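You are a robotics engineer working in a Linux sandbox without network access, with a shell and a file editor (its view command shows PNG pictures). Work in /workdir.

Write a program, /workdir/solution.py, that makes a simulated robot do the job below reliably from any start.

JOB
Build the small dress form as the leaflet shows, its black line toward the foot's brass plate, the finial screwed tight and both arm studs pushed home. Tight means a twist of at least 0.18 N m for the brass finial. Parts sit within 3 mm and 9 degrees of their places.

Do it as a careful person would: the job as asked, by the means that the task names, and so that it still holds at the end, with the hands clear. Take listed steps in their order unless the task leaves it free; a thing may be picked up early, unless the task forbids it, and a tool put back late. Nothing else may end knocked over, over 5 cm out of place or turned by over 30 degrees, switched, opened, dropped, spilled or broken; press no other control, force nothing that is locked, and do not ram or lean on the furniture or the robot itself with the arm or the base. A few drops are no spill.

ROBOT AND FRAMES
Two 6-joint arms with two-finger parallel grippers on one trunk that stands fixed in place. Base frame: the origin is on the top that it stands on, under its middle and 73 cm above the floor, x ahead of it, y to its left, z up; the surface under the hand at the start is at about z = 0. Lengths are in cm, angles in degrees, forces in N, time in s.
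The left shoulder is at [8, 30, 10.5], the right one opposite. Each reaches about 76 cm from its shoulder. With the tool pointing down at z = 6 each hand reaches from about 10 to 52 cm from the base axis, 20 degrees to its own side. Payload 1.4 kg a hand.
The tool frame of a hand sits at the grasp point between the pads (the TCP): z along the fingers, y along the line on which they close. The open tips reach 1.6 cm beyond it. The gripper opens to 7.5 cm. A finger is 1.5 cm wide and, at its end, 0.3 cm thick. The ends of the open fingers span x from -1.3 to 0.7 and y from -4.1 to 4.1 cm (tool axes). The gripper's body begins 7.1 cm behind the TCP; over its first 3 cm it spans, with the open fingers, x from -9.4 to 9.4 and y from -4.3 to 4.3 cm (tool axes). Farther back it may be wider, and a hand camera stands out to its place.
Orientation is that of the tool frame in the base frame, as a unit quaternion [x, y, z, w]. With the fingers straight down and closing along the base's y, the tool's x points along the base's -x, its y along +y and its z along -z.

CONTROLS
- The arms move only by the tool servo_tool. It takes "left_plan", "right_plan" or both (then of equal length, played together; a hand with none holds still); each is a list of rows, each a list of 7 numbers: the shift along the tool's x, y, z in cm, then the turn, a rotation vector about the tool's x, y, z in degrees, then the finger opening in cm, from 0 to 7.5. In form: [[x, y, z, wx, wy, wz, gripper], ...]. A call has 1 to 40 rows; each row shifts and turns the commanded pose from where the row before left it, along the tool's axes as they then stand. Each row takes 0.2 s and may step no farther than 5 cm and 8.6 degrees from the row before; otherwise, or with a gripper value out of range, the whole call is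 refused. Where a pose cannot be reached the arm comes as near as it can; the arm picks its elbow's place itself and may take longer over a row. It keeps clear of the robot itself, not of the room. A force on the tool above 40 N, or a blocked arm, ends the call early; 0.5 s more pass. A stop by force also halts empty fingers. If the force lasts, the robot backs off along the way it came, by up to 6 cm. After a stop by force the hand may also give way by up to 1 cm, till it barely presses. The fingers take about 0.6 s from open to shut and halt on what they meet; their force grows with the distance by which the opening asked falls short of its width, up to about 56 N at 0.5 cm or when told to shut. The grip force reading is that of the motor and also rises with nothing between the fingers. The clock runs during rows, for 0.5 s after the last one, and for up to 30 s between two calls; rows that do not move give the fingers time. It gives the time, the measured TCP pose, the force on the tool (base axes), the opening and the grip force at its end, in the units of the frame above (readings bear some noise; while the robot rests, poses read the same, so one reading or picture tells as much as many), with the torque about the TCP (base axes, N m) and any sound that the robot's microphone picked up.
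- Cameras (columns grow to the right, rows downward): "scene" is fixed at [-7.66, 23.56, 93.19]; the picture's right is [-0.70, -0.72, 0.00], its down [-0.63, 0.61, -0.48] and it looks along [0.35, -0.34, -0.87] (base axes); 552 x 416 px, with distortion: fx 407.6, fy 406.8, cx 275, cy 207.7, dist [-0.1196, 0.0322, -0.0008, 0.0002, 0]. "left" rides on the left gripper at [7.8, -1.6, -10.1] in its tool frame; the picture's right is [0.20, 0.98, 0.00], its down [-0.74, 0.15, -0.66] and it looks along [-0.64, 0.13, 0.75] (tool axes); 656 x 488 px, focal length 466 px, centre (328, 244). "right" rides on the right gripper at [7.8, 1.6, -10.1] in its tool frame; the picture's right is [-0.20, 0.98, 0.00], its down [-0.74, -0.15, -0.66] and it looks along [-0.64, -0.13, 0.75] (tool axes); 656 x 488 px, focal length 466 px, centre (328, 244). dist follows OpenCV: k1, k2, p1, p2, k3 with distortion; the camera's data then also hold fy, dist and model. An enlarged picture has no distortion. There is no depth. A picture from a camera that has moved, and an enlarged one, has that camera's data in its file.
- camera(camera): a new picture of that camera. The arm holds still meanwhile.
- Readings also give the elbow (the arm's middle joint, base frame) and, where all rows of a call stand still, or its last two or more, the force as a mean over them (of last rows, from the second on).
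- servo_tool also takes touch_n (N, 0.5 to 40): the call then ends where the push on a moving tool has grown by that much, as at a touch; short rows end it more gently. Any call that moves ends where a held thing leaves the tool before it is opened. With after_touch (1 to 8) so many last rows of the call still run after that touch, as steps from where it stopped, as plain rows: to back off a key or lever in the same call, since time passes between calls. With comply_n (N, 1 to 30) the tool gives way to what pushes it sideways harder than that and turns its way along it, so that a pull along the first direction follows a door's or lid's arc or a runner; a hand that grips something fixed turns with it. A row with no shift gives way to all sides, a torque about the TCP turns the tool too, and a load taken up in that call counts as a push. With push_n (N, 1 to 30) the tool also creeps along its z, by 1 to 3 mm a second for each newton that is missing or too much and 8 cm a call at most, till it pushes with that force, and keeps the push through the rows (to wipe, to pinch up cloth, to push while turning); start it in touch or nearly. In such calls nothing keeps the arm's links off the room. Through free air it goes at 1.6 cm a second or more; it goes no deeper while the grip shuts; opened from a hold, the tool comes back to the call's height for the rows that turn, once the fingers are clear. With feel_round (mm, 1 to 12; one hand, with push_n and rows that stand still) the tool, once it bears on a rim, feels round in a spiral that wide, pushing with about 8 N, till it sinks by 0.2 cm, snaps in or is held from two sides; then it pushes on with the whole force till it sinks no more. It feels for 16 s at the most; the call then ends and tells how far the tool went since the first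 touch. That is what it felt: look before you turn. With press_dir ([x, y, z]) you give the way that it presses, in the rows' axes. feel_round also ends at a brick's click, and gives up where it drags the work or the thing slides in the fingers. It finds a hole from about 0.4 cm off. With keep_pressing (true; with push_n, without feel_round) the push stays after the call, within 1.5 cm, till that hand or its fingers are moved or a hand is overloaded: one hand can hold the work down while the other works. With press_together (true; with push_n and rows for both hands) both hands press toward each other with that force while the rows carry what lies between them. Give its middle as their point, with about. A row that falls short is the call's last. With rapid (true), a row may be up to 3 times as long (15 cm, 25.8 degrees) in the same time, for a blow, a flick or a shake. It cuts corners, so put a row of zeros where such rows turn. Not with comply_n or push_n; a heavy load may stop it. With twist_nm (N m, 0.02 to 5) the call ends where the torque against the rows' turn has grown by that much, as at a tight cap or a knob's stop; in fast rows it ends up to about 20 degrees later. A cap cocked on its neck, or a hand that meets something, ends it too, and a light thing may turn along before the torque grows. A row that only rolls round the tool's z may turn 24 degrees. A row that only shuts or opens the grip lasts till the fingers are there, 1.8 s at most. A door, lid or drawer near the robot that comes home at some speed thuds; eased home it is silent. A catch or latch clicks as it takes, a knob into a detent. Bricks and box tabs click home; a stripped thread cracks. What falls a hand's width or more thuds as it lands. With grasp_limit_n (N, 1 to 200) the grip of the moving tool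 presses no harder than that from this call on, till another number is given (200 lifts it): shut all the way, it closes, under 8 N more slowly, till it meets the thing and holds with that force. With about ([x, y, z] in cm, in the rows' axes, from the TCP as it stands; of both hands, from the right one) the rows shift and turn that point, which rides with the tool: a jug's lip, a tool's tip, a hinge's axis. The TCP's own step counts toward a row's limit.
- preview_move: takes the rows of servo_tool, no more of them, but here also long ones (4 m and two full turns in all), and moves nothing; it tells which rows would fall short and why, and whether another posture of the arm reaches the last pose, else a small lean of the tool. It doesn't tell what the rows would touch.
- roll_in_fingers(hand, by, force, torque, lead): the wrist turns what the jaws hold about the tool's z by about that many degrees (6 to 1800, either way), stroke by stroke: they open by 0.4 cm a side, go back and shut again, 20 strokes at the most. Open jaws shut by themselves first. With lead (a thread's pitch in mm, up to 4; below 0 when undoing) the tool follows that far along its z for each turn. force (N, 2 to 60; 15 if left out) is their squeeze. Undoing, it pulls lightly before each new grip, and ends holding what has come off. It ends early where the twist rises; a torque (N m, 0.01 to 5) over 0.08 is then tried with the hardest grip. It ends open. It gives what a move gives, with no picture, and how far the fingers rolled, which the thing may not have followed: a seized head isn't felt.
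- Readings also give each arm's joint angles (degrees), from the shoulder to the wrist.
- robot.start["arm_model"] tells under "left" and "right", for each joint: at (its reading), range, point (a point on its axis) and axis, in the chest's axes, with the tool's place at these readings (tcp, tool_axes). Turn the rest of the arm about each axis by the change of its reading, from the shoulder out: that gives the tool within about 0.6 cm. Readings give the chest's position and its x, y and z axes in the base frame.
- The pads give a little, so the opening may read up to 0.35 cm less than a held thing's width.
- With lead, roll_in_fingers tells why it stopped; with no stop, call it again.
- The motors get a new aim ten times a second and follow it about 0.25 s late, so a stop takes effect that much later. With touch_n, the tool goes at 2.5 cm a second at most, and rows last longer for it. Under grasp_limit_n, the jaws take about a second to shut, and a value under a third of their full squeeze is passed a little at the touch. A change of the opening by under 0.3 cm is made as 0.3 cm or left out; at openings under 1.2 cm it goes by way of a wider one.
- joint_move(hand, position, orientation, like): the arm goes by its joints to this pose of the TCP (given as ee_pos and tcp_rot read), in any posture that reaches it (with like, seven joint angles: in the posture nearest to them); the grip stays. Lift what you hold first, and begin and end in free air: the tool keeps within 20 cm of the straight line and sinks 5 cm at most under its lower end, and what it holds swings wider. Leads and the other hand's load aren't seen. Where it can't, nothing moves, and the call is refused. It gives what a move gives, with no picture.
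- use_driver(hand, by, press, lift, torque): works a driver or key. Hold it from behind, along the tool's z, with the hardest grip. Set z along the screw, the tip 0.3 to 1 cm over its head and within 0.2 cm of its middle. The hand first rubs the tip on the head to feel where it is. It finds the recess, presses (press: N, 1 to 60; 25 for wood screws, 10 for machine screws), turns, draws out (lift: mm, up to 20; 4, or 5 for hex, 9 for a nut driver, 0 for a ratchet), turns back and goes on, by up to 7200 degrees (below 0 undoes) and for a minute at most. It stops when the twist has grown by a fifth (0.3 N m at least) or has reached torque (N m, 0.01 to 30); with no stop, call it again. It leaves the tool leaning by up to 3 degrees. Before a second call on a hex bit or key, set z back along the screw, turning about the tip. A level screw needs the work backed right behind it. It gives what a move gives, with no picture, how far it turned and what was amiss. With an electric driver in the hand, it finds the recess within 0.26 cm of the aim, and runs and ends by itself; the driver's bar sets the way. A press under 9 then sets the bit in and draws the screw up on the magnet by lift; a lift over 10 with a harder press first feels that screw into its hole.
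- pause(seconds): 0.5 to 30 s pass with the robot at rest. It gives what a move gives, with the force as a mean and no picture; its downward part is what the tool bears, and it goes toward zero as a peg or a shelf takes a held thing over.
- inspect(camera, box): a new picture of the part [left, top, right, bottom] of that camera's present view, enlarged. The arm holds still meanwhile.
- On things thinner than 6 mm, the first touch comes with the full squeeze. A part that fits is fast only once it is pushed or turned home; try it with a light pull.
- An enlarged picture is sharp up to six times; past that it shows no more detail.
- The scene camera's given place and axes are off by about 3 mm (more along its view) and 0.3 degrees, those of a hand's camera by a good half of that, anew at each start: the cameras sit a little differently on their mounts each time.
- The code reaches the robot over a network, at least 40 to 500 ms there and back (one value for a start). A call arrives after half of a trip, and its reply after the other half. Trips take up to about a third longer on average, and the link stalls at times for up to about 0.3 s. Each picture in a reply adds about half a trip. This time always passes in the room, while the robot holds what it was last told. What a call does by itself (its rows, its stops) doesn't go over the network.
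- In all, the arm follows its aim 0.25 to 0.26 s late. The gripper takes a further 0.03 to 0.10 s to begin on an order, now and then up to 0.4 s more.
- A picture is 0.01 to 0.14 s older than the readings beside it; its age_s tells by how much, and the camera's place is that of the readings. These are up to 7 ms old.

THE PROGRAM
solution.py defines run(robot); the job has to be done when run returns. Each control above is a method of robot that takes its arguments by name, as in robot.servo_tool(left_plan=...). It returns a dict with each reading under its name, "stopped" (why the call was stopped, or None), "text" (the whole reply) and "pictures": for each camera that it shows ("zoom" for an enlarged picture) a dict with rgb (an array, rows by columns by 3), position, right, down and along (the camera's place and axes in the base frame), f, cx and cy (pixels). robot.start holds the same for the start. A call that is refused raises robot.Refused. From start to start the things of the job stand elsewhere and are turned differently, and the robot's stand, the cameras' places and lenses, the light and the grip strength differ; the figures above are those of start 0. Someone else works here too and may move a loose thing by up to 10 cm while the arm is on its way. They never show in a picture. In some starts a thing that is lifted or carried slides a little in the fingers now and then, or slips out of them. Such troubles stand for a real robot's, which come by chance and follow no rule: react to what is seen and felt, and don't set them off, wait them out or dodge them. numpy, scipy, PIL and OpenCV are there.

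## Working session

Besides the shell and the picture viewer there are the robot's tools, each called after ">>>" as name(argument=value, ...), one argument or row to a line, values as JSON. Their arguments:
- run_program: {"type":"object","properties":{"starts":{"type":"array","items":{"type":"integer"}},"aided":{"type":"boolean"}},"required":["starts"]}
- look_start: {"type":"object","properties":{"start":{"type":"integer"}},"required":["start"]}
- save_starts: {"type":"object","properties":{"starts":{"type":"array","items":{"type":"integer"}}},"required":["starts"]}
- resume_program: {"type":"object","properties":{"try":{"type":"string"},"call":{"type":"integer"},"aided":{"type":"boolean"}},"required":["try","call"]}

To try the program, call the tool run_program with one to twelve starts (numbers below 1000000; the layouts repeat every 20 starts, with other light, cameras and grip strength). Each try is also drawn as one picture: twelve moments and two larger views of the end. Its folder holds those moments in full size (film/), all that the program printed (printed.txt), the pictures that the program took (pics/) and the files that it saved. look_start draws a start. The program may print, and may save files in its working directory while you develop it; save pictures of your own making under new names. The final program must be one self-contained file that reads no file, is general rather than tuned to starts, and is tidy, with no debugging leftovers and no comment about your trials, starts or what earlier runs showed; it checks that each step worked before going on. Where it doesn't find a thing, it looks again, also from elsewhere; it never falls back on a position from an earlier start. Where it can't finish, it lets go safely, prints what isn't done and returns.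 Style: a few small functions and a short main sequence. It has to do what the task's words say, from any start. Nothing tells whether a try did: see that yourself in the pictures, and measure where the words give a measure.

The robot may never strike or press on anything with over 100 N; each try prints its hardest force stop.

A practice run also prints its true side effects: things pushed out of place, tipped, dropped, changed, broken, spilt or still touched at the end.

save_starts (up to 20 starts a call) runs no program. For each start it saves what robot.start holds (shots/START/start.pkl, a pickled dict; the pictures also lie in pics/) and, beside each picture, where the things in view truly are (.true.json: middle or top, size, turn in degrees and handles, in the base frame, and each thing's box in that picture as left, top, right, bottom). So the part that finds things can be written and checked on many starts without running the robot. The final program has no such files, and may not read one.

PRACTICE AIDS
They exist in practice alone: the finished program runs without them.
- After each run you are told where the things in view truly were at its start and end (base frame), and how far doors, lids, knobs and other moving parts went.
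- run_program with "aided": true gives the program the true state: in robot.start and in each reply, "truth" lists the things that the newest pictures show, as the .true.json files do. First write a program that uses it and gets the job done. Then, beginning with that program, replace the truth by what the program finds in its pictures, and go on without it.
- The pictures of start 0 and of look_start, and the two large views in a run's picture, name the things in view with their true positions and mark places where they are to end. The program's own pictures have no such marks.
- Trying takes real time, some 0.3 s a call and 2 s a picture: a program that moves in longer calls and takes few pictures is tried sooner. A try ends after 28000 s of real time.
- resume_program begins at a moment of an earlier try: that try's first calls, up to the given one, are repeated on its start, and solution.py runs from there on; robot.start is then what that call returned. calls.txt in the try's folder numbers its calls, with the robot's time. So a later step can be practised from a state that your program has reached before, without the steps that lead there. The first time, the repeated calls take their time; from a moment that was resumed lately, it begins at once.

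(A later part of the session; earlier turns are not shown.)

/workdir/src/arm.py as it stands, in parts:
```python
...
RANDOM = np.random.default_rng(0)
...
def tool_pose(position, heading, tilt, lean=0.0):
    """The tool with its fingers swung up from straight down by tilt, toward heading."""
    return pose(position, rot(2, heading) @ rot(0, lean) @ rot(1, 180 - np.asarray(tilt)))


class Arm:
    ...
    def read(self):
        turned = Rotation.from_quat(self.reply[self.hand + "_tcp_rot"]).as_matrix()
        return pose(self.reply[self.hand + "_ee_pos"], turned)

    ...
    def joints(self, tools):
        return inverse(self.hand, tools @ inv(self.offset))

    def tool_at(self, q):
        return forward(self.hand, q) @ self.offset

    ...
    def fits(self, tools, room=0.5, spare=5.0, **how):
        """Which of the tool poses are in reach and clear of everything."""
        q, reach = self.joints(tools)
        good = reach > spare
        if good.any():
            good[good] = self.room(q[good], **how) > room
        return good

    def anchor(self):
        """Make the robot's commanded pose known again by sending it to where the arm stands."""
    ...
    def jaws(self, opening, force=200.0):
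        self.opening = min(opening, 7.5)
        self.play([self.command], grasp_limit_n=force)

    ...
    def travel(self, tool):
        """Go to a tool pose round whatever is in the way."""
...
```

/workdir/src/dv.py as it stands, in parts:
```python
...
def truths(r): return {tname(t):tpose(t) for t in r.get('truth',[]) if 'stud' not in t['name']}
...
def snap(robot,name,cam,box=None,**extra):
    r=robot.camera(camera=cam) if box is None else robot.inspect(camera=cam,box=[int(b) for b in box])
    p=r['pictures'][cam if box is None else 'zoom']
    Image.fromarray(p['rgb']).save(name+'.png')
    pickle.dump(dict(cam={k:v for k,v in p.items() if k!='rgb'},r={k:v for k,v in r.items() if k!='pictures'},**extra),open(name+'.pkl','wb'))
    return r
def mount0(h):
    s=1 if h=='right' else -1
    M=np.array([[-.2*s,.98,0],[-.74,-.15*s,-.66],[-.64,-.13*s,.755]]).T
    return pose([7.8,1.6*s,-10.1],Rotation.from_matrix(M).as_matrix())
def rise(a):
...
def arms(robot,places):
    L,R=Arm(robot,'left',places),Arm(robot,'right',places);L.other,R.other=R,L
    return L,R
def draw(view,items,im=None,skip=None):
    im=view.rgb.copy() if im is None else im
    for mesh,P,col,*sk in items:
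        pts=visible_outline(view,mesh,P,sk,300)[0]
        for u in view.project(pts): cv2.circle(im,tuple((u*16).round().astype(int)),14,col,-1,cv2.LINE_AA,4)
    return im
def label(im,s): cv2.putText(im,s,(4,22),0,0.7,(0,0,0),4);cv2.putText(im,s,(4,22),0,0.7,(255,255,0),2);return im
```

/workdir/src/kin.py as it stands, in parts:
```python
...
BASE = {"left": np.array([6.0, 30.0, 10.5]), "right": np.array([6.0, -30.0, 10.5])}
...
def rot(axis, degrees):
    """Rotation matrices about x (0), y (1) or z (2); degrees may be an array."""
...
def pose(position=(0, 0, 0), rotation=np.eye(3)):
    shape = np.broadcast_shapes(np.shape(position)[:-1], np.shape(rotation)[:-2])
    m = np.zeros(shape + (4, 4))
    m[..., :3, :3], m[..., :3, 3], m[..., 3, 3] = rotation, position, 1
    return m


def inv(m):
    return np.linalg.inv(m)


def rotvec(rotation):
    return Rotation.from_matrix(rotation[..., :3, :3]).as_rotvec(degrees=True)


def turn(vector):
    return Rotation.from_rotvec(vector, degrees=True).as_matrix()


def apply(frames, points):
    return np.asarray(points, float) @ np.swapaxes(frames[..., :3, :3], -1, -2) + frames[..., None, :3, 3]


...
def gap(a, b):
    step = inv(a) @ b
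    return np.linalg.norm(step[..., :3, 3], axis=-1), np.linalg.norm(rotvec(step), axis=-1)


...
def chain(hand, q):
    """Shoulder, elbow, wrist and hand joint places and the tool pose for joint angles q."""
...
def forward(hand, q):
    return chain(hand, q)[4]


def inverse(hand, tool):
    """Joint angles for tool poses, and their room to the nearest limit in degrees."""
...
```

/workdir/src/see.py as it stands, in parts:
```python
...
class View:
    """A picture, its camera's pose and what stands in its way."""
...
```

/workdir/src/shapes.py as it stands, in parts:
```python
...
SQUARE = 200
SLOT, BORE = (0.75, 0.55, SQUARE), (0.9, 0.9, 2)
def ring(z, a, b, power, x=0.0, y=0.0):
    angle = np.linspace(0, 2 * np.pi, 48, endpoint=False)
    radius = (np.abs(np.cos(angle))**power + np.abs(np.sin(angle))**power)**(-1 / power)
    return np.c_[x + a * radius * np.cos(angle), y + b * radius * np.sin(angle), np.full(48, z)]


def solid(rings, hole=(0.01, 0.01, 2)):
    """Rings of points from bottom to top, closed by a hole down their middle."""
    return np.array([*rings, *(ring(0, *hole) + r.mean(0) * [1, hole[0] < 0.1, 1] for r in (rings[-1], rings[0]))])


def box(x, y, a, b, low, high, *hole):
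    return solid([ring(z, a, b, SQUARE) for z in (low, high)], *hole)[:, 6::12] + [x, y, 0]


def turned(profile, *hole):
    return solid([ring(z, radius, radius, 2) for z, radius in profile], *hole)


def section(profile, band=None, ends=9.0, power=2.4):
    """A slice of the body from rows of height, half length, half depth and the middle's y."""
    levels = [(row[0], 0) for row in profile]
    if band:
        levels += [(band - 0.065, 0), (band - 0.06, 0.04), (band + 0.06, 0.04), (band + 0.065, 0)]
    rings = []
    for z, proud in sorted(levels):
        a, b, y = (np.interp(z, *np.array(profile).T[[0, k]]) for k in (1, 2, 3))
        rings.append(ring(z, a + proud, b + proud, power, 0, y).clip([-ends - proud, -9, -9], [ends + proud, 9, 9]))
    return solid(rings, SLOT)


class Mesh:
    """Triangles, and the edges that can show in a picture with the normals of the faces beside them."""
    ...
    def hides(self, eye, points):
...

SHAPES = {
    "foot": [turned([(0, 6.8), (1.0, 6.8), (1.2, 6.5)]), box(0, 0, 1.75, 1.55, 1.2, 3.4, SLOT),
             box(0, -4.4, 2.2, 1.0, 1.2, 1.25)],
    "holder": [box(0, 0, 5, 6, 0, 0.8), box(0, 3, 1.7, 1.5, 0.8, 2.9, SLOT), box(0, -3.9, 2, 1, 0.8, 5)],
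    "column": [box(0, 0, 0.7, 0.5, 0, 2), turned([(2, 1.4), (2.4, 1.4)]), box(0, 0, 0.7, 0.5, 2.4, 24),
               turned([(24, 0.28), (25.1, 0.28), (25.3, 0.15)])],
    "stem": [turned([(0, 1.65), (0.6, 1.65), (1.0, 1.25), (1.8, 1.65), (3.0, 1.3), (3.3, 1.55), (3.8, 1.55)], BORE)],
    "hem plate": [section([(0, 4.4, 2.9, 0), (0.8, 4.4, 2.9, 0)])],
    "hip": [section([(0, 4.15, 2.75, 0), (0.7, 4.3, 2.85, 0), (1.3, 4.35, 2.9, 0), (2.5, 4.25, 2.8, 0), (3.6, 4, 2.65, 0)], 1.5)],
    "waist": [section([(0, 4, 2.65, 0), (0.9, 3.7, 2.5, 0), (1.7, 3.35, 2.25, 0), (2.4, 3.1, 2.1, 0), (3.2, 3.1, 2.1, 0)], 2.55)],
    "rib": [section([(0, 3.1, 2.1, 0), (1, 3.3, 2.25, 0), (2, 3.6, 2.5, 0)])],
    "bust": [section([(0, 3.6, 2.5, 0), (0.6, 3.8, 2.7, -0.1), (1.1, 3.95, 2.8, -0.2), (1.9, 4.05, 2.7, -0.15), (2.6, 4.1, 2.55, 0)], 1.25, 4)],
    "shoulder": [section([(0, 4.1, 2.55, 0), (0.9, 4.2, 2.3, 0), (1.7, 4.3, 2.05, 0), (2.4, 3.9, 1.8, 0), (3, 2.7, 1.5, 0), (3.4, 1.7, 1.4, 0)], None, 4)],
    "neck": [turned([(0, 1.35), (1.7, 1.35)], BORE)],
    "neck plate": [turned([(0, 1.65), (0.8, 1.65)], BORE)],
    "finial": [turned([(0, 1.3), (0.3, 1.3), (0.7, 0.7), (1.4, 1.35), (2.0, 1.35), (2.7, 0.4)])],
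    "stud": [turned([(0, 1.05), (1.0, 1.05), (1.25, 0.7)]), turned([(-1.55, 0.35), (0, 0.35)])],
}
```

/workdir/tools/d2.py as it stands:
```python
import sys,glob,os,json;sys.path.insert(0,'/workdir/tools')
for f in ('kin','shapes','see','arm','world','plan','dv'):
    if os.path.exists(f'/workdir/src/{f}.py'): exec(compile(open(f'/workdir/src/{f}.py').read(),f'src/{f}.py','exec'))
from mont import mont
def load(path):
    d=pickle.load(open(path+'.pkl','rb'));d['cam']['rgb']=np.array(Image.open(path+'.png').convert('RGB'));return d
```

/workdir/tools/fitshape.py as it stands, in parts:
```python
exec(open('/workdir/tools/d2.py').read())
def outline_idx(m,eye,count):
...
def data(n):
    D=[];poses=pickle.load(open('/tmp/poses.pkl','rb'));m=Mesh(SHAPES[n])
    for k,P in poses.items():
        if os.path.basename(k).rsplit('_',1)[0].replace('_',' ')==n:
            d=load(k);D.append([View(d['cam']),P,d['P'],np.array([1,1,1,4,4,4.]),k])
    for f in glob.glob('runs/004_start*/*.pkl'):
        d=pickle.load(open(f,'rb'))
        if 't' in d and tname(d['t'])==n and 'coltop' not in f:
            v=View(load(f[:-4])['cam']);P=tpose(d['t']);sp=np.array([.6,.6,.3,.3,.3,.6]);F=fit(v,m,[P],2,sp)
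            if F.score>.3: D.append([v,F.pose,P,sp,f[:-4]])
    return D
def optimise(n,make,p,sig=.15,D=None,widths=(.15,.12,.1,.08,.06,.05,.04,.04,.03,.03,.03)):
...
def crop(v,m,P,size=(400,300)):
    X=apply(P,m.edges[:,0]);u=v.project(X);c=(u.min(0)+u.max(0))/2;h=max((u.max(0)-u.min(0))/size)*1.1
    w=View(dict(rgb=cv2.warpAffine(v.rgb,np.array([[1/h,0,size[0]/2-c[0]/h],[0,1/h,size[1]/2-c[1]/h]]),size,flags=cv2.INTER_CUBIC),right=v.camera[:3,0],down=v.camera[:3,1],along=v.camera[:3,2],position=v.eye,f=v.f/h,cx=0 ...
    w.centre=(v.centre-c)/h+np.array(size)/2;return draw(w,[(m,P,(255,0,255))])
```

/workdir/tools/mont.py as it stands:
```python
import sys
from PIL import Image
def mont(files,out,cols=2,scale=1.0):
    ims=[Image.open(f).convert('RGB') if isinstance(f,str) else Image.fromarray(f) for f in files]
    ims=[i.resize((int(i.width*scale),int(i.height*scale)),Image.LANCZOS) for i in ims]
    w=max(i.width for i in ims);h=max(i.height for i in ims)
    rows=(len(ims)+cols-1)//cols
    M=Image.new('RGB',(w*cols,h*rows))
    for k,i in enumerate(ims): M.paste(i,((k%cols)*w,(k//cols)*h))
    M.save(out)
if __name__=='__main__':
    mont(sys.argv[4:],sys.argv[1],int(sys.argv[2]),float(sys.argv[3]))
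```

View /workdir/v/a.png

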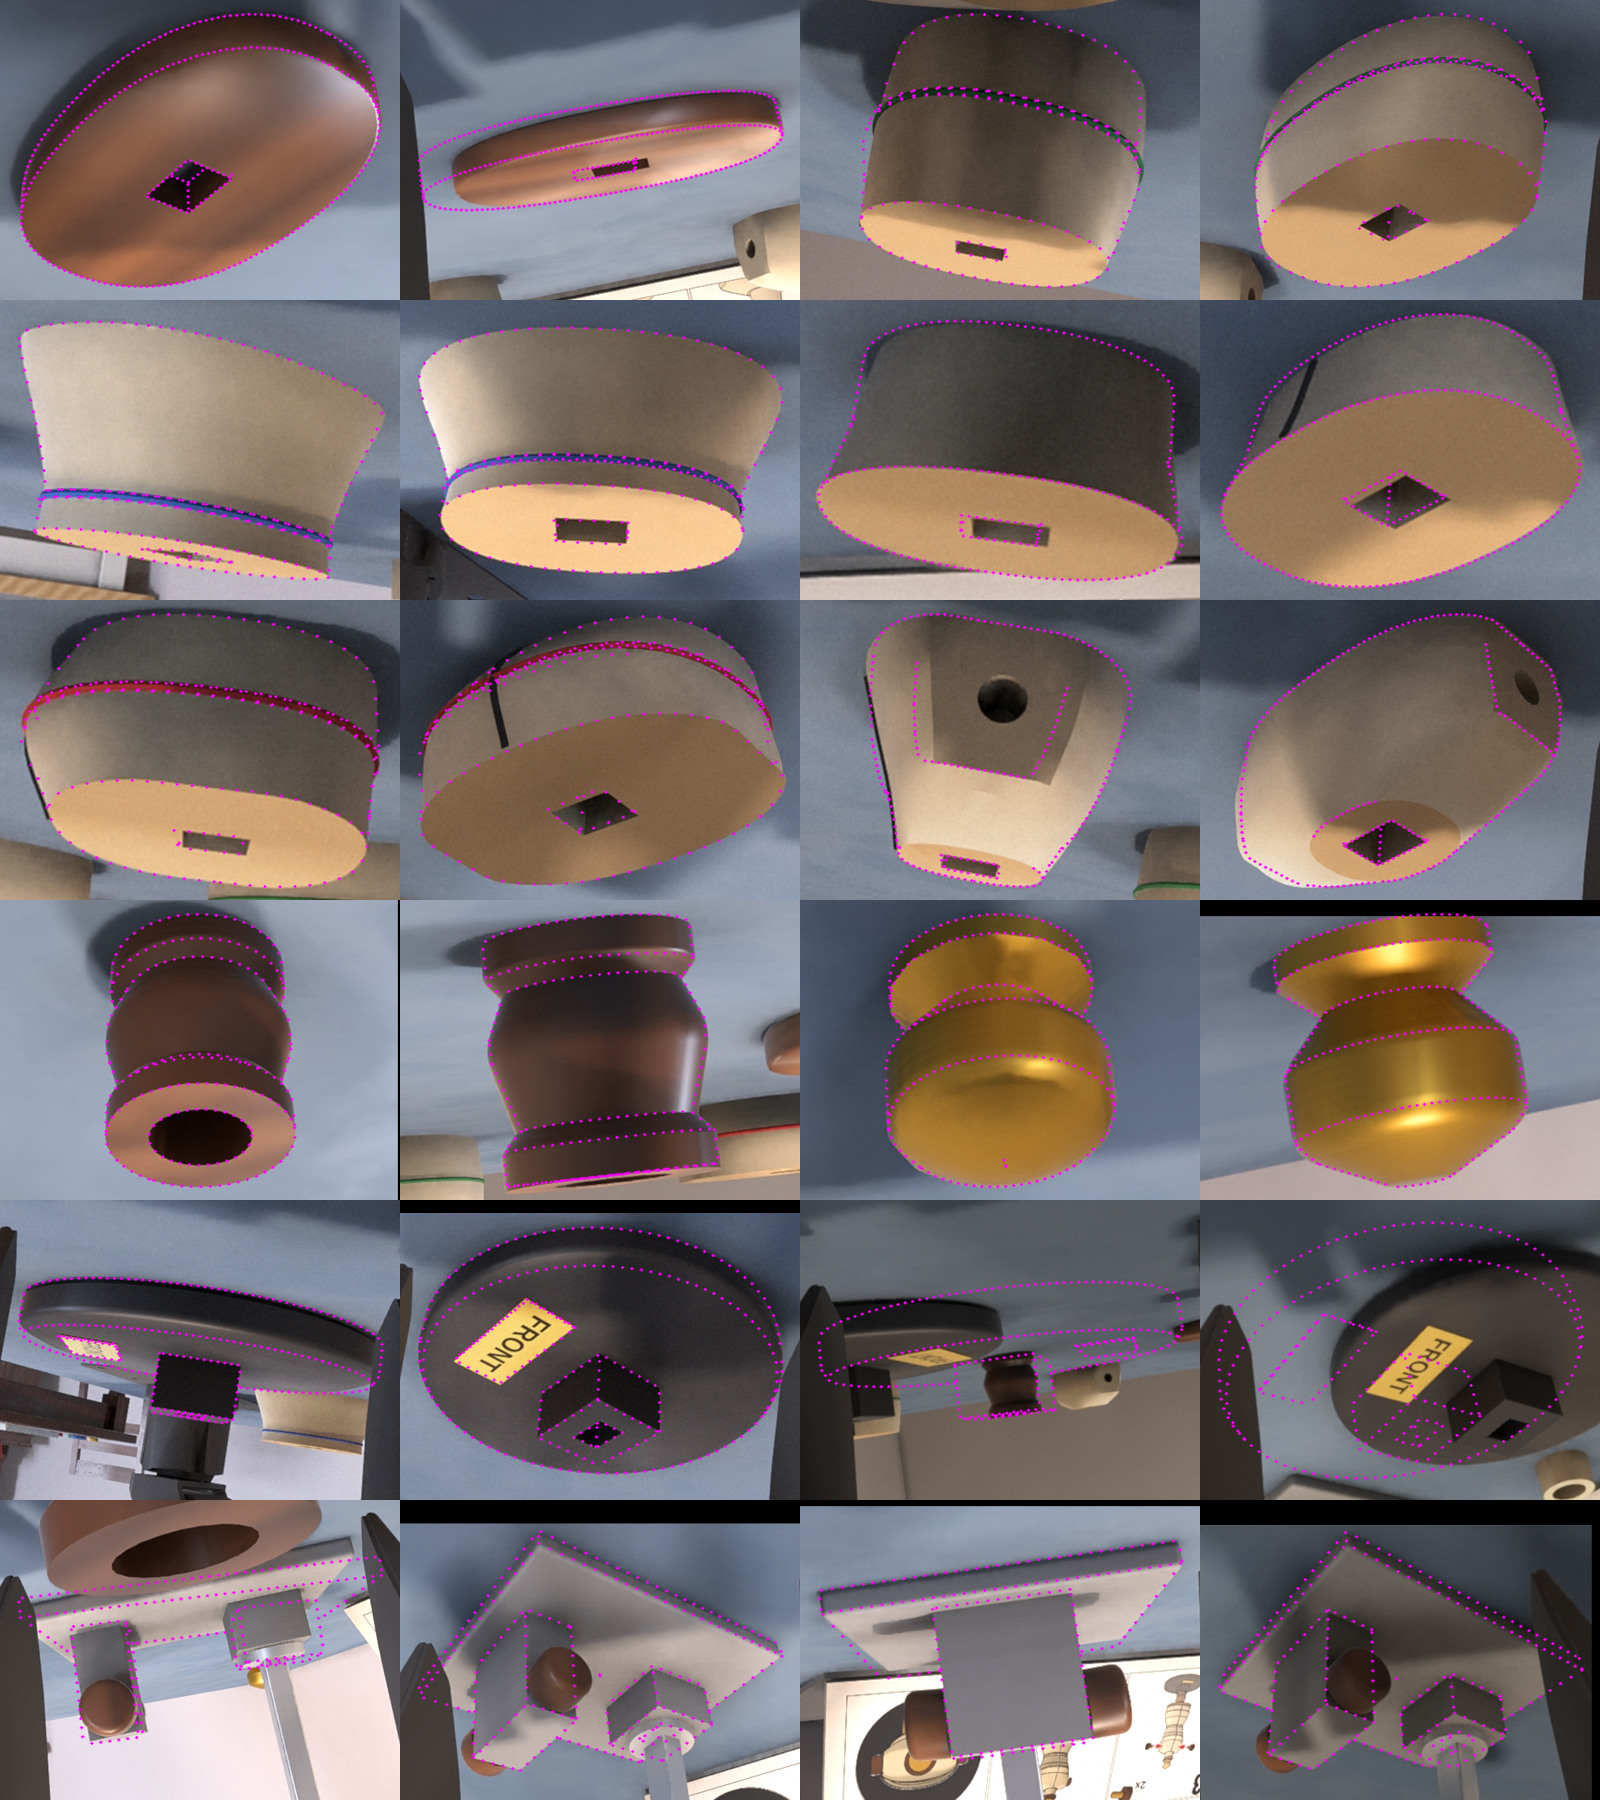

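```bash
cd /workdir && python3 - <<'E'
s=open('src/shapes.py').read()
s=s[:s.index('SHAPES = {')]+'''SHAPES = {
    "foot": [turned([(0, 6.8), (1.1, 6.8), (1.4, 6.5)]), box(0, 0, 1.7, 1.5, 1.4, 3.4, SLOT),
             box(0, -4.0, 2.2, 1.0, 1.4, 1.44)],
    "holder": [box(0, 0, 5, 6, 0, 0.6), box(0, 3, 1.7, 1.5, 0.6, 2.8, SLOT), box(0, -3.8, 2, 1, 0.6, 5)],
    "column": [box(0, 0, 0.7, 0.5, 0, 2), turned([(2, 1.4), (2.4, 1.4)]), box(0, 0, 0.7, 0.5, 2.4, 24),
               turned([(24, 0.28), (25.1, 0.28), (25.3, 0.15)])],
    "stem": [turned([(0, 1.65), (0.58, 1.65), (0.83, 1.4), (1.5, 1.67), (1.9, 1.67), (3, 1.34), (3.27, 1.65),
                     (3.8, 1.65)], BORE)],
    "hem plate": [section([(0, 4.38, 2.9, 0), (0.8, 4.38, 2.9, 0)])],
    "hip": [section([(0, 4.25, 2.8, 0), (1.5, 4.35, 2.88, 0), (2.7, 4.2, 2.79, 0), (3.6, 4, 2.68, 0)], 1.5)],
    "waist": [section([(0, 4, 2.68, 0), (0.8, 3.67, 2.5, 0), (1.6, 3.31, 2.28, 0), (2.3, 3.08, 2.1, 0),
                       (3.2, 3.12, 2.15, 0)], 2.6)],
    "rib": [section([(0, 3.12, 2.15, 0), (2, 3.6, 2.5, 0)])],
    "bust": [section([(0, 3.6, 2.5, -0.1), (1.3, 3.9, 2.8, -0.2), (2.6, 4.15, 2.55, -0.1)], 1.2, 4)],
    "shoulder": [section([(0, 4.15, 2.55, -0.1), (0.8, 4.3, 2.36, 0), (1.6, 4.37, 2.15, 0), (2.5, 4.3, 1.75, 0),
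                          (3, 3.1, 1.55, 0), (3.4, 1.65, 1.4, 0)], None, 4)],
    "neck": [turned([(0, 1.45), (1.7, 1.36)], BORE)],
    "neck plate": [turned([(0, 1.73), (0.8, 1.73)], BORE)],
    "finial": [turned([(0, 1.23), (0.28, 1.23), (0.7, 0.78), (1.3, 1.32), (2.08, 1.32), (2.3, 1.13), (2.7, 0.34)])],
    "stud": [turned([(0, 1.05), (1.0, 1.05), (1.25, 0.7)]), turned([(-1.55, 0.35), (0, 0.35)])],
}
'''
s=s.replace('power=2.4','power=2.3')
open('src/shapes.py','w').write(s)
E
cat > /tmp/a.py <<'E'
exec(open('tools/d2.py').read())
out={}
for st in (18,0):
 for h in('left','right'):
  D=[]
  for f in sorted(glob.glob(f'runs/013_start{st}/*.pkl')):
    d=load(f[:-4]);n=os.path.basename(f)[:-4].rsplit('_',1)[0].replace('_',' ')
    if d['hand']==h: D.append((f[:-4],d,Mesh(SHAPES[n]),View(d['cam'])))
  E=np.eye(4);M=mount0(h)
  for it in range(3):
    O=[]
    for k,d,m,v in D:
        T=v.camera@inv(M);C=T@E@inv(T);w=View(d['cam'],C)
        F=fit(w,m,[pose(w.camera[:3,2]*z)@d['P'] for z in(-2,-1,0,1,2)],3,(.8,.8,.8,3,3,3))
        Tt=d['P']@inv(F.pose)@T@E;O.append((k,F.score,T,Tt,F,d));out[k]=inv(C)@F.pose
    X=np.array([np.r_[(inv(T)@Tt)[:3,3],rotvec(inv(T)@Tt)] for k,s,T,Tt,F,d in O]);big=np.array([s>.5 and not any(x in k for x in('neck','stem','finial')) for k,s,*_ in O])
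    e=np.median(X[big],0);E=pose(e[:3],turn(e[3:]))
  print(st,h,e)
  for (k,s,T,Tt,F,d),x in zip(O,X):
    print('  ',k[-14:].rjust(14),round(s,2),inverse(h,T)[0].round().astype(int),'obj err',F.pose[:3,3]-d['P'][:3,3],(x-e)[3:].round(1),'lag',np.round(gap(T,d['read']),2))
    if s<.35: del out[k]
pickle.dump(out,open('/tmp/poses.pkl','wb'))
E
python3 /tmp/a.py; ls runs/013_start0/film; python3 tools/mont.py v/a.png 3 1 $(ls runs/013_start0/film/* | sed -n 5,10p)
```

```text
18 left [ 0.17 -0.05  0.14 -1.04 -0.42 -1.99]
   art18/bust_end 0.75 [ 49 -33 151  52  35  73] obj err [ 0.47 -0.22  0.  ] [0.7 0.8 1.6] lag [0.09 0.37]
   art18/bust_obl 0.56 [  4 -25 139  52  -3 -14] obj err [-0.54 -0.38  0.1 ] [ 1.8 -2.4  0.9] lag [0.08 0.3 ]
   rt18/bust_side 0.78 [-36 -11 138  58 -37 -99] obj err [-0.13  0.18 -0.29] [ 2.4  0.3 -1.8] lag [0.02 0.35]
   art18/foot_end 0.56 [-38  14 115  50  44  89] obj err [-0.03 -0.41  0.65] [-0.1  2.3  0.3] lag [0.11 0.2 ]
   art18/foot_obl 0.54 [-67   0 110  58   7  27] obj err [-0.09 -0.08  0.09] [-1.1 -0.2 -0.9] lag [0.09 0.27]
   tart18/hip_end 0.58 [ -14   30   89   68  -34 -104] obj err [-0.17 -0.44 -0.16] [ 1.7 -0.7 -0.7] lag [0.04 0.32]
   tart18/hip_obl 0.64 [ 14  12 103  59  12  67] obj err [-0.04  0.03  0.07] [-0.2 -1.4  1.6] lag [0.08 0.24]
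   art18/hip_side 0.7 [  7 -16 147  10   5   6] obj err [ 0.79  0.04 -0.58] [ 0.7 -0.5 -0.4] lag [0.05 0.23]
   tart18/rib_end 0.76 [-27   5 126  13  16  22] obj err [-0.06 -0.17 -0.22] [-0.7  0.2 -0.1] lag [0.11 0.29]
   tart18/rib_obl 0.6 [-42  25  85  57  -5 -25] obj err [ 0.26  0.25 -0.26] [ 0.7 -0.2 -2.5] lag [0.11 0.31]
   8/shoulder_end 0.74 [-39  24  96  58 -36 -88] obj err [-0.39 -0.08 -0.27] [ 2.6 -1.2  0.5] lag [0.05 0.34]
   8/shoulder_obl 0.63 [-5 24 89 66 14 85] obj err [ 0.01 -0.1  -0.04] [-0.7  2.6 -0.7] lag [0.13 0.26]
   /shoulder_side 0.68 [ -1  -6 136  17  23  32] obj err [-0.16  0.05 -0.3 ] [-0.1 -1.2  0.2] lag [0.1  0.19]
   rt18/waist_end 0.84 [-82  24 104  14  -5  -6] obj err [ 0.05 -0.05  0.51] [-1.3  0.2 -1.3] lag [0.1  0.19]
   rt18/waist_obl 0.82 [-70  53  42  74  18  58] obj err [0.24 0.24 0.94] [-0.1  1.2  0.3] lag [0.08 0.34]
   t18/waist_side 0.86 [-66  38  79  39  32  50] obj err [-0.05 -0.02  0.77] [0.1 1.8 0.1] lag [0.08 0.24]
18 right [-0.02  0.45 -0.75  1.61 -1.21  2.43]
   t18/finial_obl 0.75 [-11  47  55  65  -7 -28] obj err [0.2  0.8  0.09] [-0.4  0.4 -0.3] lag [0.11 0.19]
   18/finial_side 0.7 [ -8  15 117   7  -3  -3] obj err [ 0.14  0.44 -0.5 ] [-1.  -1.3  0.5] lag [0.04 0.23]
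   /hem_plate_obl 0.77 [ 59  43  62  70 -13 -73] obj err [-0.22 -0.51  0.68] [0.9 0.6 0. ] lag [0.06 0.18]
   hem_plate_side 0.8 [84 41 72 61 33 80] obj err [ 1.03 -0.75  1.01] [-2.4  0.   1.7] lag [0.09 0.21]
   t18/holder_end 0.5 [ 52  33  86  73  40 109] obj err [ 0.18 -0.83  1.34] [-3.5  2.3  1.8] lag [0.05 0.3 ]
   t18/holder_obl 0.47 [ 37   5 102  64  11  50] obj err [ 0.29 -1.04  0.4 ] [-3.3 -0.2  0.2] lag [0.08 0.08]
   18/holder_side 0.63 [  4 -33 156  17 -21 -24] obj err [ 0.03  0.33 -0.28] [ 0.  -0.3 -1. ] lag [0.14 0.23]
   art18/neck_obl 0.88 [-17  13 102  58  13  63] obj err [-0.11  0.23  0.34] [-3.8 -0.2  0.6] lag [0.03 0.12]
   neck_plate_obl 0.82 [-24  -2 123  55 -14 -67] obj err [0.1  1.09 0.32] [ 1.2  0.3 -0.8] lag [0.06 0.2 ]
   eck_plate_side 0.8 [-42  -1 130  50 -34 -88] obj err [0.19 0.93 0.66] [ 1.3  0.9 -1.5] lag [0.05 0.17]
   rt18/neck_side 0.89 [-16 -17 147  15  15  22] obj err [ 0.04  0.19 -0.25] [-2.3 -1.1  1.1] lag [0.07 0.13]
   art18/rib_side 0.79 [ 34  11 119  15 -13 -19] obj err [ 0.35 -0.14 -0.18] [ 0.2 -0.3 -0.6] lag [0.04 0.21]
   art18/stem_obl 0.81 [  37   32   73   79  -13 -112] obj err [-0.68 -0.38  0.81] [ 0.7  3.  -0.7] lag [0.09 0.19]
   rt18/stem_side 0.69 [ 24   5 127  31 -39 -64] obj err [0.05 0.1  0.27] [ 1.2 -0.6 -1.9] lag [0.08 0.16]
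0 left [ 0.18  0.3  -0.02 -1.66  0.62 -0.42]
   start0/hip_end 0.65 [-30  10 121  14  19  25] obj err [-0.   -0.1  -0.07] [0.4 0.  0. ] lag [0.07 0.28]
   start0/hip_obl 0.61 [-46  28  80  59  -7 -30] obj err [ 0.01  0.11 -0.71] [-0.4 -1.4 -2.1] lag [0.05 0.17]
   start0/rib_end 0.71 [-62  47  56  79  28  96] obj err [-0.46 -0.59  0.77] [2.3 3.2 1.5] lag [0.1  0.17]
   start0/rib_obl 0.68 [-73  32  79  60  12  48] obj err [0.2  0.02 0.49] [0.  1.3 0.4] lag [0.08 0.29]
   tart0/rib_side 0.83 [-81   9 120  18  -2  -3] obj err [-0.09  0.1   0.04] [-0.5 -0.6 -0.2] lag [0.07 0.25]
0 right [ 0.67 -0.24  0.71 -1.09  2.06 -1.04]
   tart0/bust_end 0.71 [ 68   7 122  21 -23 -35] obj err [-0.57  0.84  0.23] [-0.  1. -1.] lag [0.09 0.25]
   tart0/bust_obl 0.72 [ 74  37  71  68 -14 -76] obj err [-0.14  0.95  0.07] [-1.3  0.4  0.8] lag [0.07 0.28]
   rt0/finial_obl 0.82 [ -4  54  40  72 -14 -43] obj err [-0.3  -0.47 -0.5 ] [-0.7 -0.4  0.6] lag [0.2  0.48]
   t0/finial_side 0.75 [-12  47  63  52 -33 -58] obj err [-0.29 -0.53 -0.69] [-0.6 -2.   0.8] lag [0.12 0.06]
   tart0/foot_end 0.22 [ -15    4  127   64  -40 -111] obj err [ 0.3   2.23 -0.11] [ 0.  -0.1  1. ] lag [0.07 0.41]
   tart0/foot_obl 0.14 [ 53   3 104  66  14  92] obj err [1.5  2.41 0.59] [0.2 1.8 0.2] lag [0.04 0.28]
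   /hem_plate_obl 0.69 [ 75  -4 124  46   5  20] obj err [-1.1   0.71 -0.12] [ 2.  -0.6 -0.3] lag [0.07 0.15]
   hem_plate_side 0.72 [ 46 -16 142  34 -27 -51] obj err [-0.03  0.47 -0.28] [-0.6 -0.1 -0.2] lag [0.06 0.28]
   tart0/hip_side 0.59 [ 32   3 129   8 -12 -14] obj err [-0.48  0.48 -0.17] [0.7 0.  0. ] lag [0.04 0.21]
   rt0/holder_obl 0.48 [ 17   2 107  64  13  55] obj err [ 0.94  1.45 -0.63] [ 3.2 -0.3  3.3] lag [0.04 0.24]
   t0/holder_side 0.62 [ -2 -42 162  16  -5  -4] obj err [-0.19  0.06 -0.04] [0.6 0.6 0.3] lag [0.03 0.18]
   tart0/neck_obl 0.88 [23 30 82 61 13 65] obj err [-0.53  0.94 -0.64] [ 2.7 -1.5 -0.3] lag [0.07 0.19]
   neck_plate_obl 0.78 [-16  11 107  60  13  79] obj err [ 0.27  0.46 -0.63] [ 2.9 -1.  -0.1] lag [0.04 0.19]
   eck_plate_side 0.79 [ -59   17  108   65  -33 -109] obj err [-0.88 -1.5  -1.12] [-0.2 -3.2  0.5] lag [0.08 0.23]
   art0/neck_side 0.89 [ 38  43  67  76  37 102] obj err [-0.37  1.   -1.25] [ 2.2 -2.3 -1. ] lag [0.07 0.22]
   0/shoulder_end 0.69 [ 68  22 107  11   1   2] obj err [-0.85  0.52  0.42] [ 1.   0.3 -2. ] lag [0.06 0.15]
   0/shoulder_obl 0.65 [ 62  53  40  76 -11 -47] obj err [0.08 0.34 0.12] [-1.5  2.1 -0.4] lag [0.08 0.26]
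   tart0/stem_obl 0.78 [ 44  13 101  54  -9 -38] obj err [-0.05  0.09 -0.35] [0.1 0.4 0.4] lag [0.09 0.11]
   art0/stem_side 0.68 [ 73  14 115  34  38  65] obj err [-0.83  1.15 -0.64] [ 2.9 -3.7 -1.7] lag [0.05 0.12]
   art0/waist_end 0.82 [-12   6 128  10  15  19] obj err [-0.13  0.12 -0.27] [ 2.5 -0.   2. ] lag [0.05 0.27]
   art0/waist_obl 0.75 [-22  26  86  53  -1  -4] obj err [-0.65 -0.08 -0.28] [ 0.  -1.2  1.6] lag [0.06 0.2 ]
   rt0/waist_side 0.85 [-41  24 100  42 -37 -68] obj err [-0.52 -1.19 -0.7 ] [-0.7 -2.1  1.6] lag [0.07 0.27]
00_0s.png
01_12s.png
02_27s.png
03_44s.png
04_59s.png
05_76s.png
06_99s.png
07_117s.png
08_131s.png
09_153s.png
10_181s.png
11_201s.png
```

View /workdir/v/a.png

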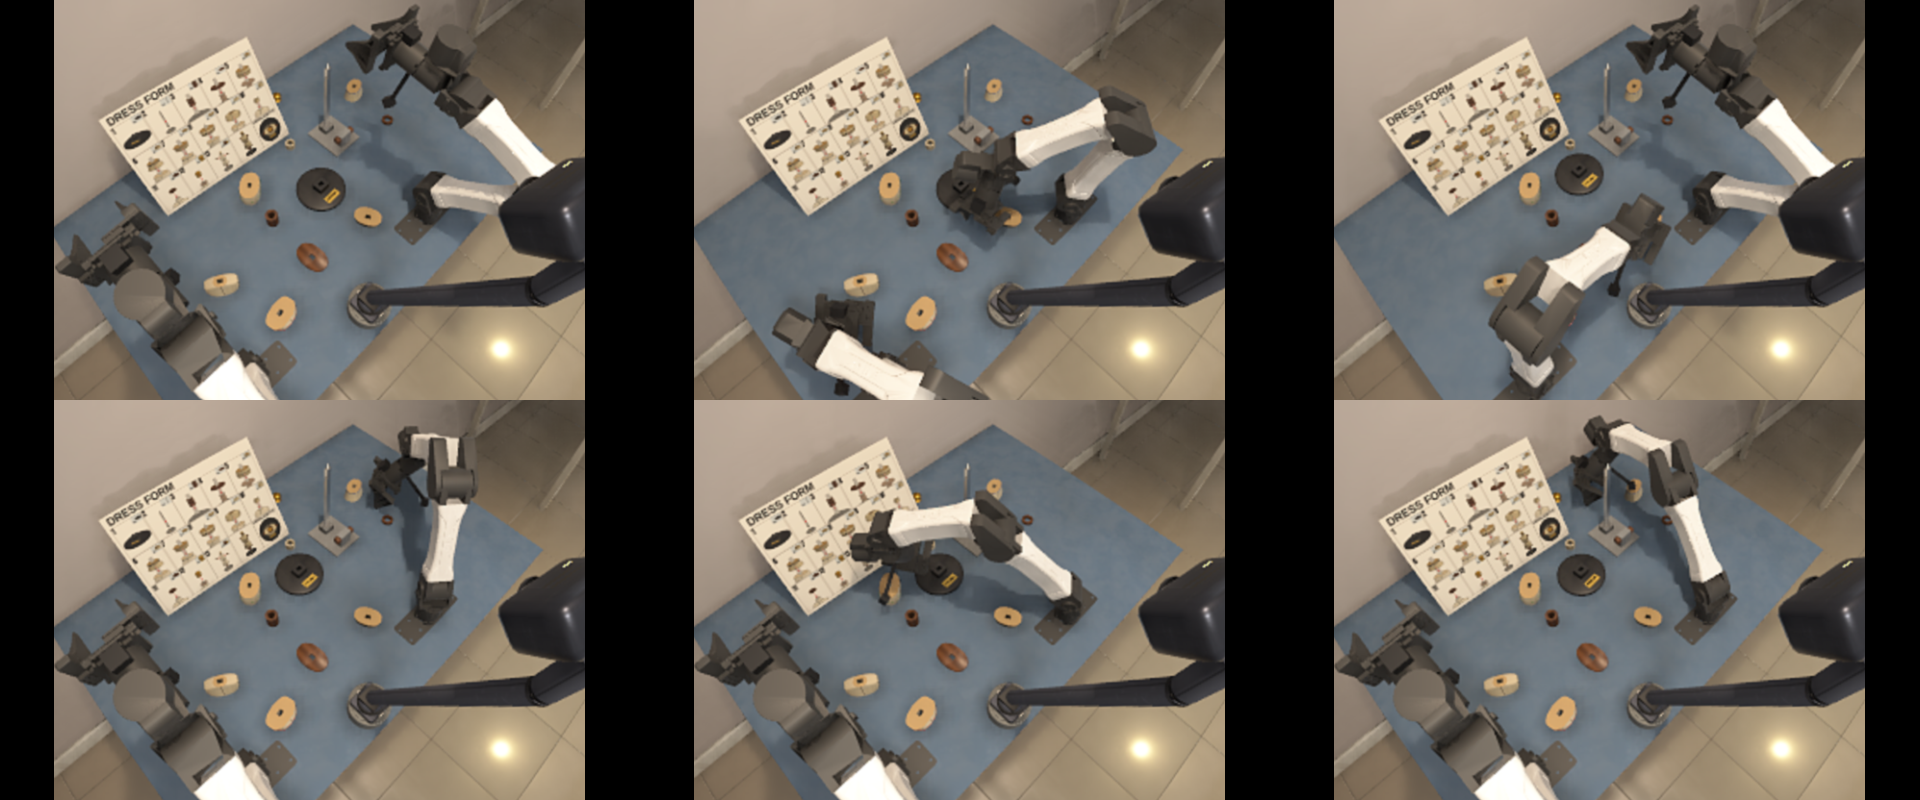

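```bash
cd /workdir && cat > /tmp/b.py <<'E'
exec(open('tools/d2.py').read())
for h in('left','right'):
    X=[]
    for s in range(20):
        r=pickle.load(open(f'shots/{s}/start.pkl','rb'));T=pose(r[h+'_ee_pos'],Rotation.from_quat(r[h+'_tcp_rot']).as_matrix());d=inv(mount0(h))@inv(T)@View(r['pictures'][h]).camera
        X.append([*d[:3,3],*rotvec(d),r['pictures'][h]['f']])
    print(h,np.mean(X,0),np.std(X,0))
poses=pickle.load(open('/tmp/poses.pkl','rb'))
def grav(h,q):
    def U(q):
        s,e,w,r,T=chain(h,q);return (1.4*(s[2]+e[2])/2+1.0*(e[2]+w[2])/2+.45*(w[2]+r[2])/2+.9*apply(T,[-4,0,-11])[0,2])*.0981
    return np.array([(U(q+.01*e)-U(q))/np.radians(.01) for e in np.eye(6)])
for st in (18,0):
 for h in('left','right'):
  M=mount0(h);Q=[];Pc=[];Pw=[];N=[]
  for k,P in poses.items():
    d=pickle.load(open(k+'.pkl','rb'))
    if f'start{st}/' in k and d['hand']==h and not(st==0 and('foot' in k or 'holder_obl' in k)):
        C=View(dict(d['cam'],rgb=0)).camera;Q.append(inverse(h,C@inv(M))[0]);Pc.append(inv(C)@P);Pw.append(d['P']);N.append(k)
  Q,Pc,Pw=map(np.array,(Q,Pc,Pw));G=np.array([grav(h,q) for q in Q])
  if len(Q)<8: continue
  for name,sig in dict(E=[0]*6+[1,1,1,5,5,5]+[0]*12,J=[3]*6+[0]*18,JM=[3]*6+[.2,.2,.3,.2,.2,.2]+[0]*12,JMG=[3]*6+[.2,.2,.3,.2,.2,.2]+[1]*6+[0]*6,JMGS=[3]*6+[.2,.2,.3,.2,.2,.2]+[1]*6+[.03]*6).items():
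    sig=np.array(sig)
    def res(x):
        p=x*sig;C=forward(h,Q+p[:6]-G*p[12:18]+Q*p[18:])@M@pose(p[6:9],turn(p[9:12]));D=inv(C)@Pw
        return (apply(D,[0,0,1])-apply(Pc,[0,0,1]))[:,0]
    x=least_squares(lambda x:np.r_[(res(x)/[.08,.08,.15]).ravel(),x],np.zeros(24),loss='soft_l1').x
    print(st,h,len(Q),name,'rms',np.sqrt((res(x)**2).mean(0)),(x*sig)[sig>0])
E
python3 /tmp/b.py
```

```text
left [ -0.     0.02   0.03  -0.03   0.13  -0.16 466.3 ] [0.05 0.03 0.04 0.06 0.07 0.07 0.  ]
right [  0.02   0.05   0.01  -0.03  -0.13   0.15 466.3 ] [0.03 0.03 0.02 0.06 0.08 0.07 0.  ]
18 left 16 E rms [0.14 0.37 0.39] [-0.19  0.73  0.04  1.94  0.86  6.73]
18 left 16 J rms [0.11 0.26 0.39] [-0.14  0.62 -0.44  0.18 -0.85 -2.8 ]
18 left 16 JM rms [0.09 0.24 0.35] [-0.36  0.9  -0.12 -0.34 -1.01 -1.7   0.09  0.24 -0.19  0.02  0.05  0.01]
18 left 16 JMG rms [0.12 0.16 0.34] [-0.32 -1.22 -1.51 -0.77 -1.02 -1.62  0.1   0.12  0.04  0.04  0.04  0.    0.    0.15  0.48 -0.14  1.63  0.  ]
18 left 16 JMGS rms [0.08 0.15 0.33] [-0.25 -2.26 -1.75 -1.24 -0.88 -1.73  0.07  0.12  0.11  0.05  0.04  0.   -0.    0.3   0.24  0.57  0.12  0.    0.   -0.    0.01  0.01 -0.02 -0.02]
18 right 14 E rms [0.42 0.56 0.4 ] [-1.66  0.93 -0.65  1.24  3.84 -4.11]
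18 right 14 J rms [0.29 0.4  0.9 ] [-0.64 -1.68  2.13 -2.8  -0.6   1.67]
18 right 14 JM rms [0.33 0.34 0.43] [-0.38 -0.78  1.68 -2.95 -0.5  -0.2  -0.15  0.16 -1.   -0.11 -0.06 -0.01]
18 right 14 JMG rms [0.29 0.21 0.35] [ 0.3  -3.59  1.6  -3.14  0.13 -2.09 -0.4   0.02 -0.78  0.09 -0.03  0.01 -0.    0.21  0.22 -0.19  1.99 -0.  ]
18 right 14 JMGS rms [0.06 0.11 0.21] [-0.36 -4.38  1.77 -3.36 -0.09  2.77 -0.   -0.03 -0.57  0.09  0.02  0.03  0.    0.25  0.15 -0.31 -0.06 -0.    0.02  0.01  0.01 -0.   -0.01  0.  ]
0 right 19 E rms [0.58 0.58 0.5 ] [-0.53  1.36  0.4   5.87  1.35 -6.57]
0 right 19 J rms [0.42 0.48 0.57] [-0.43  1.46 -0.47  1.07  0.74 -7.28]
0 right 19 JM rms [0.42 0.44 0.44] [-0.2  -0.57  0.22  0.94  0.81 -4.61  0.01 -0.9   0.56  0.12 -0.01 -0.03]
0 right 19 JMG rms [0.43 0.4  0.46] [-0.34  1.92  0.85  1.06  0.54 -3.48  0.1  -0.43  0.25  0.07  0.03 -0.02  0.   -0.15 -0.29 -0.02 -2.61  0.  ]
0 right 19 JMGS rms [0.28 0.33 0.24] [ 0.19  2.43 -1.32  0.13  0.45 -2.97  0.   -0.19 -0.01  0.06 -0.04 -0.05 -0.   -0.17 -0.21 -0.16 -0.33 -0.   -0.02  0.02  0.02  0.02  0.03 -0.02]
```

```bash
cd /workdir
cat >> src/shapes.py <<'E'
SHAPES["leaflet"] = [box(0, 15.25, 21, 15.25, -0.3, 0) @ rot(0, 60).T + [0, -9.6, 0.15]]
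SHAPES["stud 1"] = SHAPES["stud 2"] = SHAPES["stud"]
MESHES = {name: Mesh(solids) for name, solids in SHAPES.items()}


def hand_mesh(opening):
    """The fingers and the gripper's body, a little oversize."""
    finger = solid([ring(z, (0.8 - back) / 2, thick / 2, SQUARE, (0.8 + back) / 2, (opening + thick) / 2 - 0.15)
                    for z, back, thick in ((-7.1, -7.6, 3), (-4.5, -5.6, 3), (-0.5, -2.6, 1.1), (1.8, -0.9, 0.7))])
    finger = finger[:, 6::12]
    return Mesh([finger, finger[:, ::-1] * [1, -1, 1], box(-4.3, 0, 5.2, 4.5, -10, -7)])


def joined(places):
    return Mesh([apply(place, part) for name, place in places.items() for part in SHAPES[name]])


def near_sight_lines(eye, points, middles, radii):
    """For each ball and point, whether the ball meets the line from the eye to the point."""
    length = np.linalg.norm(points - eye, axis=1)
    along = ((middles - eye) @ (points - eye).T / length).clip(0, length)
    foot = eye + along[..., None] * (points - eye) / length[:, None]
    return np.linalg.norm(foot - middles[:, None], axis=-1) < np.reshape(radii, (-1, 1))


def behind_things(places, eye, points, skip):
    hidden = np.zeros(len(points), bool)
    for name, place in places.items():
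        corners = MESHES[name].edges[:, 0]
        middle = apply(place, (corners.min(0) + corners.max(0)) / 2)
        near = near_sight_lines(eye, points, middle, np.linalg.norm(np.ptp(corners, axis=0)) / 2)[0]
        if name not in skip and near.any():
            hidden[near] |= MESHES[name].hides(apply(inv(place), eye)[0], apply(inv(place), points[near]))
    return hidden
E
cat > src/x10.py <<'E'
def run(robot):
    places=truths(robot.start);L,R=arms(robot,places)
    for a in(L,R): a.anchor();rise(a);a.jaws(7.5)
    rest=lambda a:a.travel(a.tool_at(np.array([25 if a is L else -25,-50,120,10,0,0.])))
    for a in(L,R): rest(a)
    places.update(truths(robot.camera(camera='scene')))
    for a in (L,R):
        N=30000;az=RANDOM.uniform(-45,85,N)*(1 if a is R else -1);r=RANDOM.uniform(15,55,N)
        p=BASE[a.hand]*[1,1,0]+np.c_[r*np.cos(np.radians(az)),r*np.sin(np.radians(az)),RANDOM.uniform(8,30,N)]
        T=tool_pose(p,az+RANDOM.uniform(-110,110,N),RANDOM.uniform(-10,48,N));T=T[a.joints(T)[1]>6]
        P=np.array([v[:3,3] for k,v in places.items() if k not in('leaflet','column')]);x=apply(inv(T@mount0(a.hand)),P)
        n=((np.abs(x[...,0])<.6*x[...,2])&(x[...,1]>-.45*x[...,2])&(x[...,1]<.1*x[...,2])).sum(1);T=T[n>=3][:1500]
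        T=T[a.fits(T,room=4)];Q=a.joints(T)[0];idx=[0]
        for k in range(33): idx.append(np.argmax(cdist(Q,Q[idx]).min(1)))
        q=a.joints(a.aim)[0];k=0
        while idx:
            i=min(idx,key=lambda i:np.abs(Q[i]-q).max());idx.remove(i);q=Q[i]
            try: a.travel(T[i])
            except Trouble as e: print(e,q);continue
            r=snap(robot,f'{a.hand}{k:02}',a.hand,read=a.read,places=dict(places));k+=1
            for n,v in truths(r).items():
                if n in places and gap(v,places[n])[0]>.3: print('moved',n,v[:3,3])
                places[n]=v
        rest(a)
E
cat src/kin.py src/shapes.py src/see.py src/arm.py src/dv.py src/x10.py > solution.py
```

```text
(no output)
```

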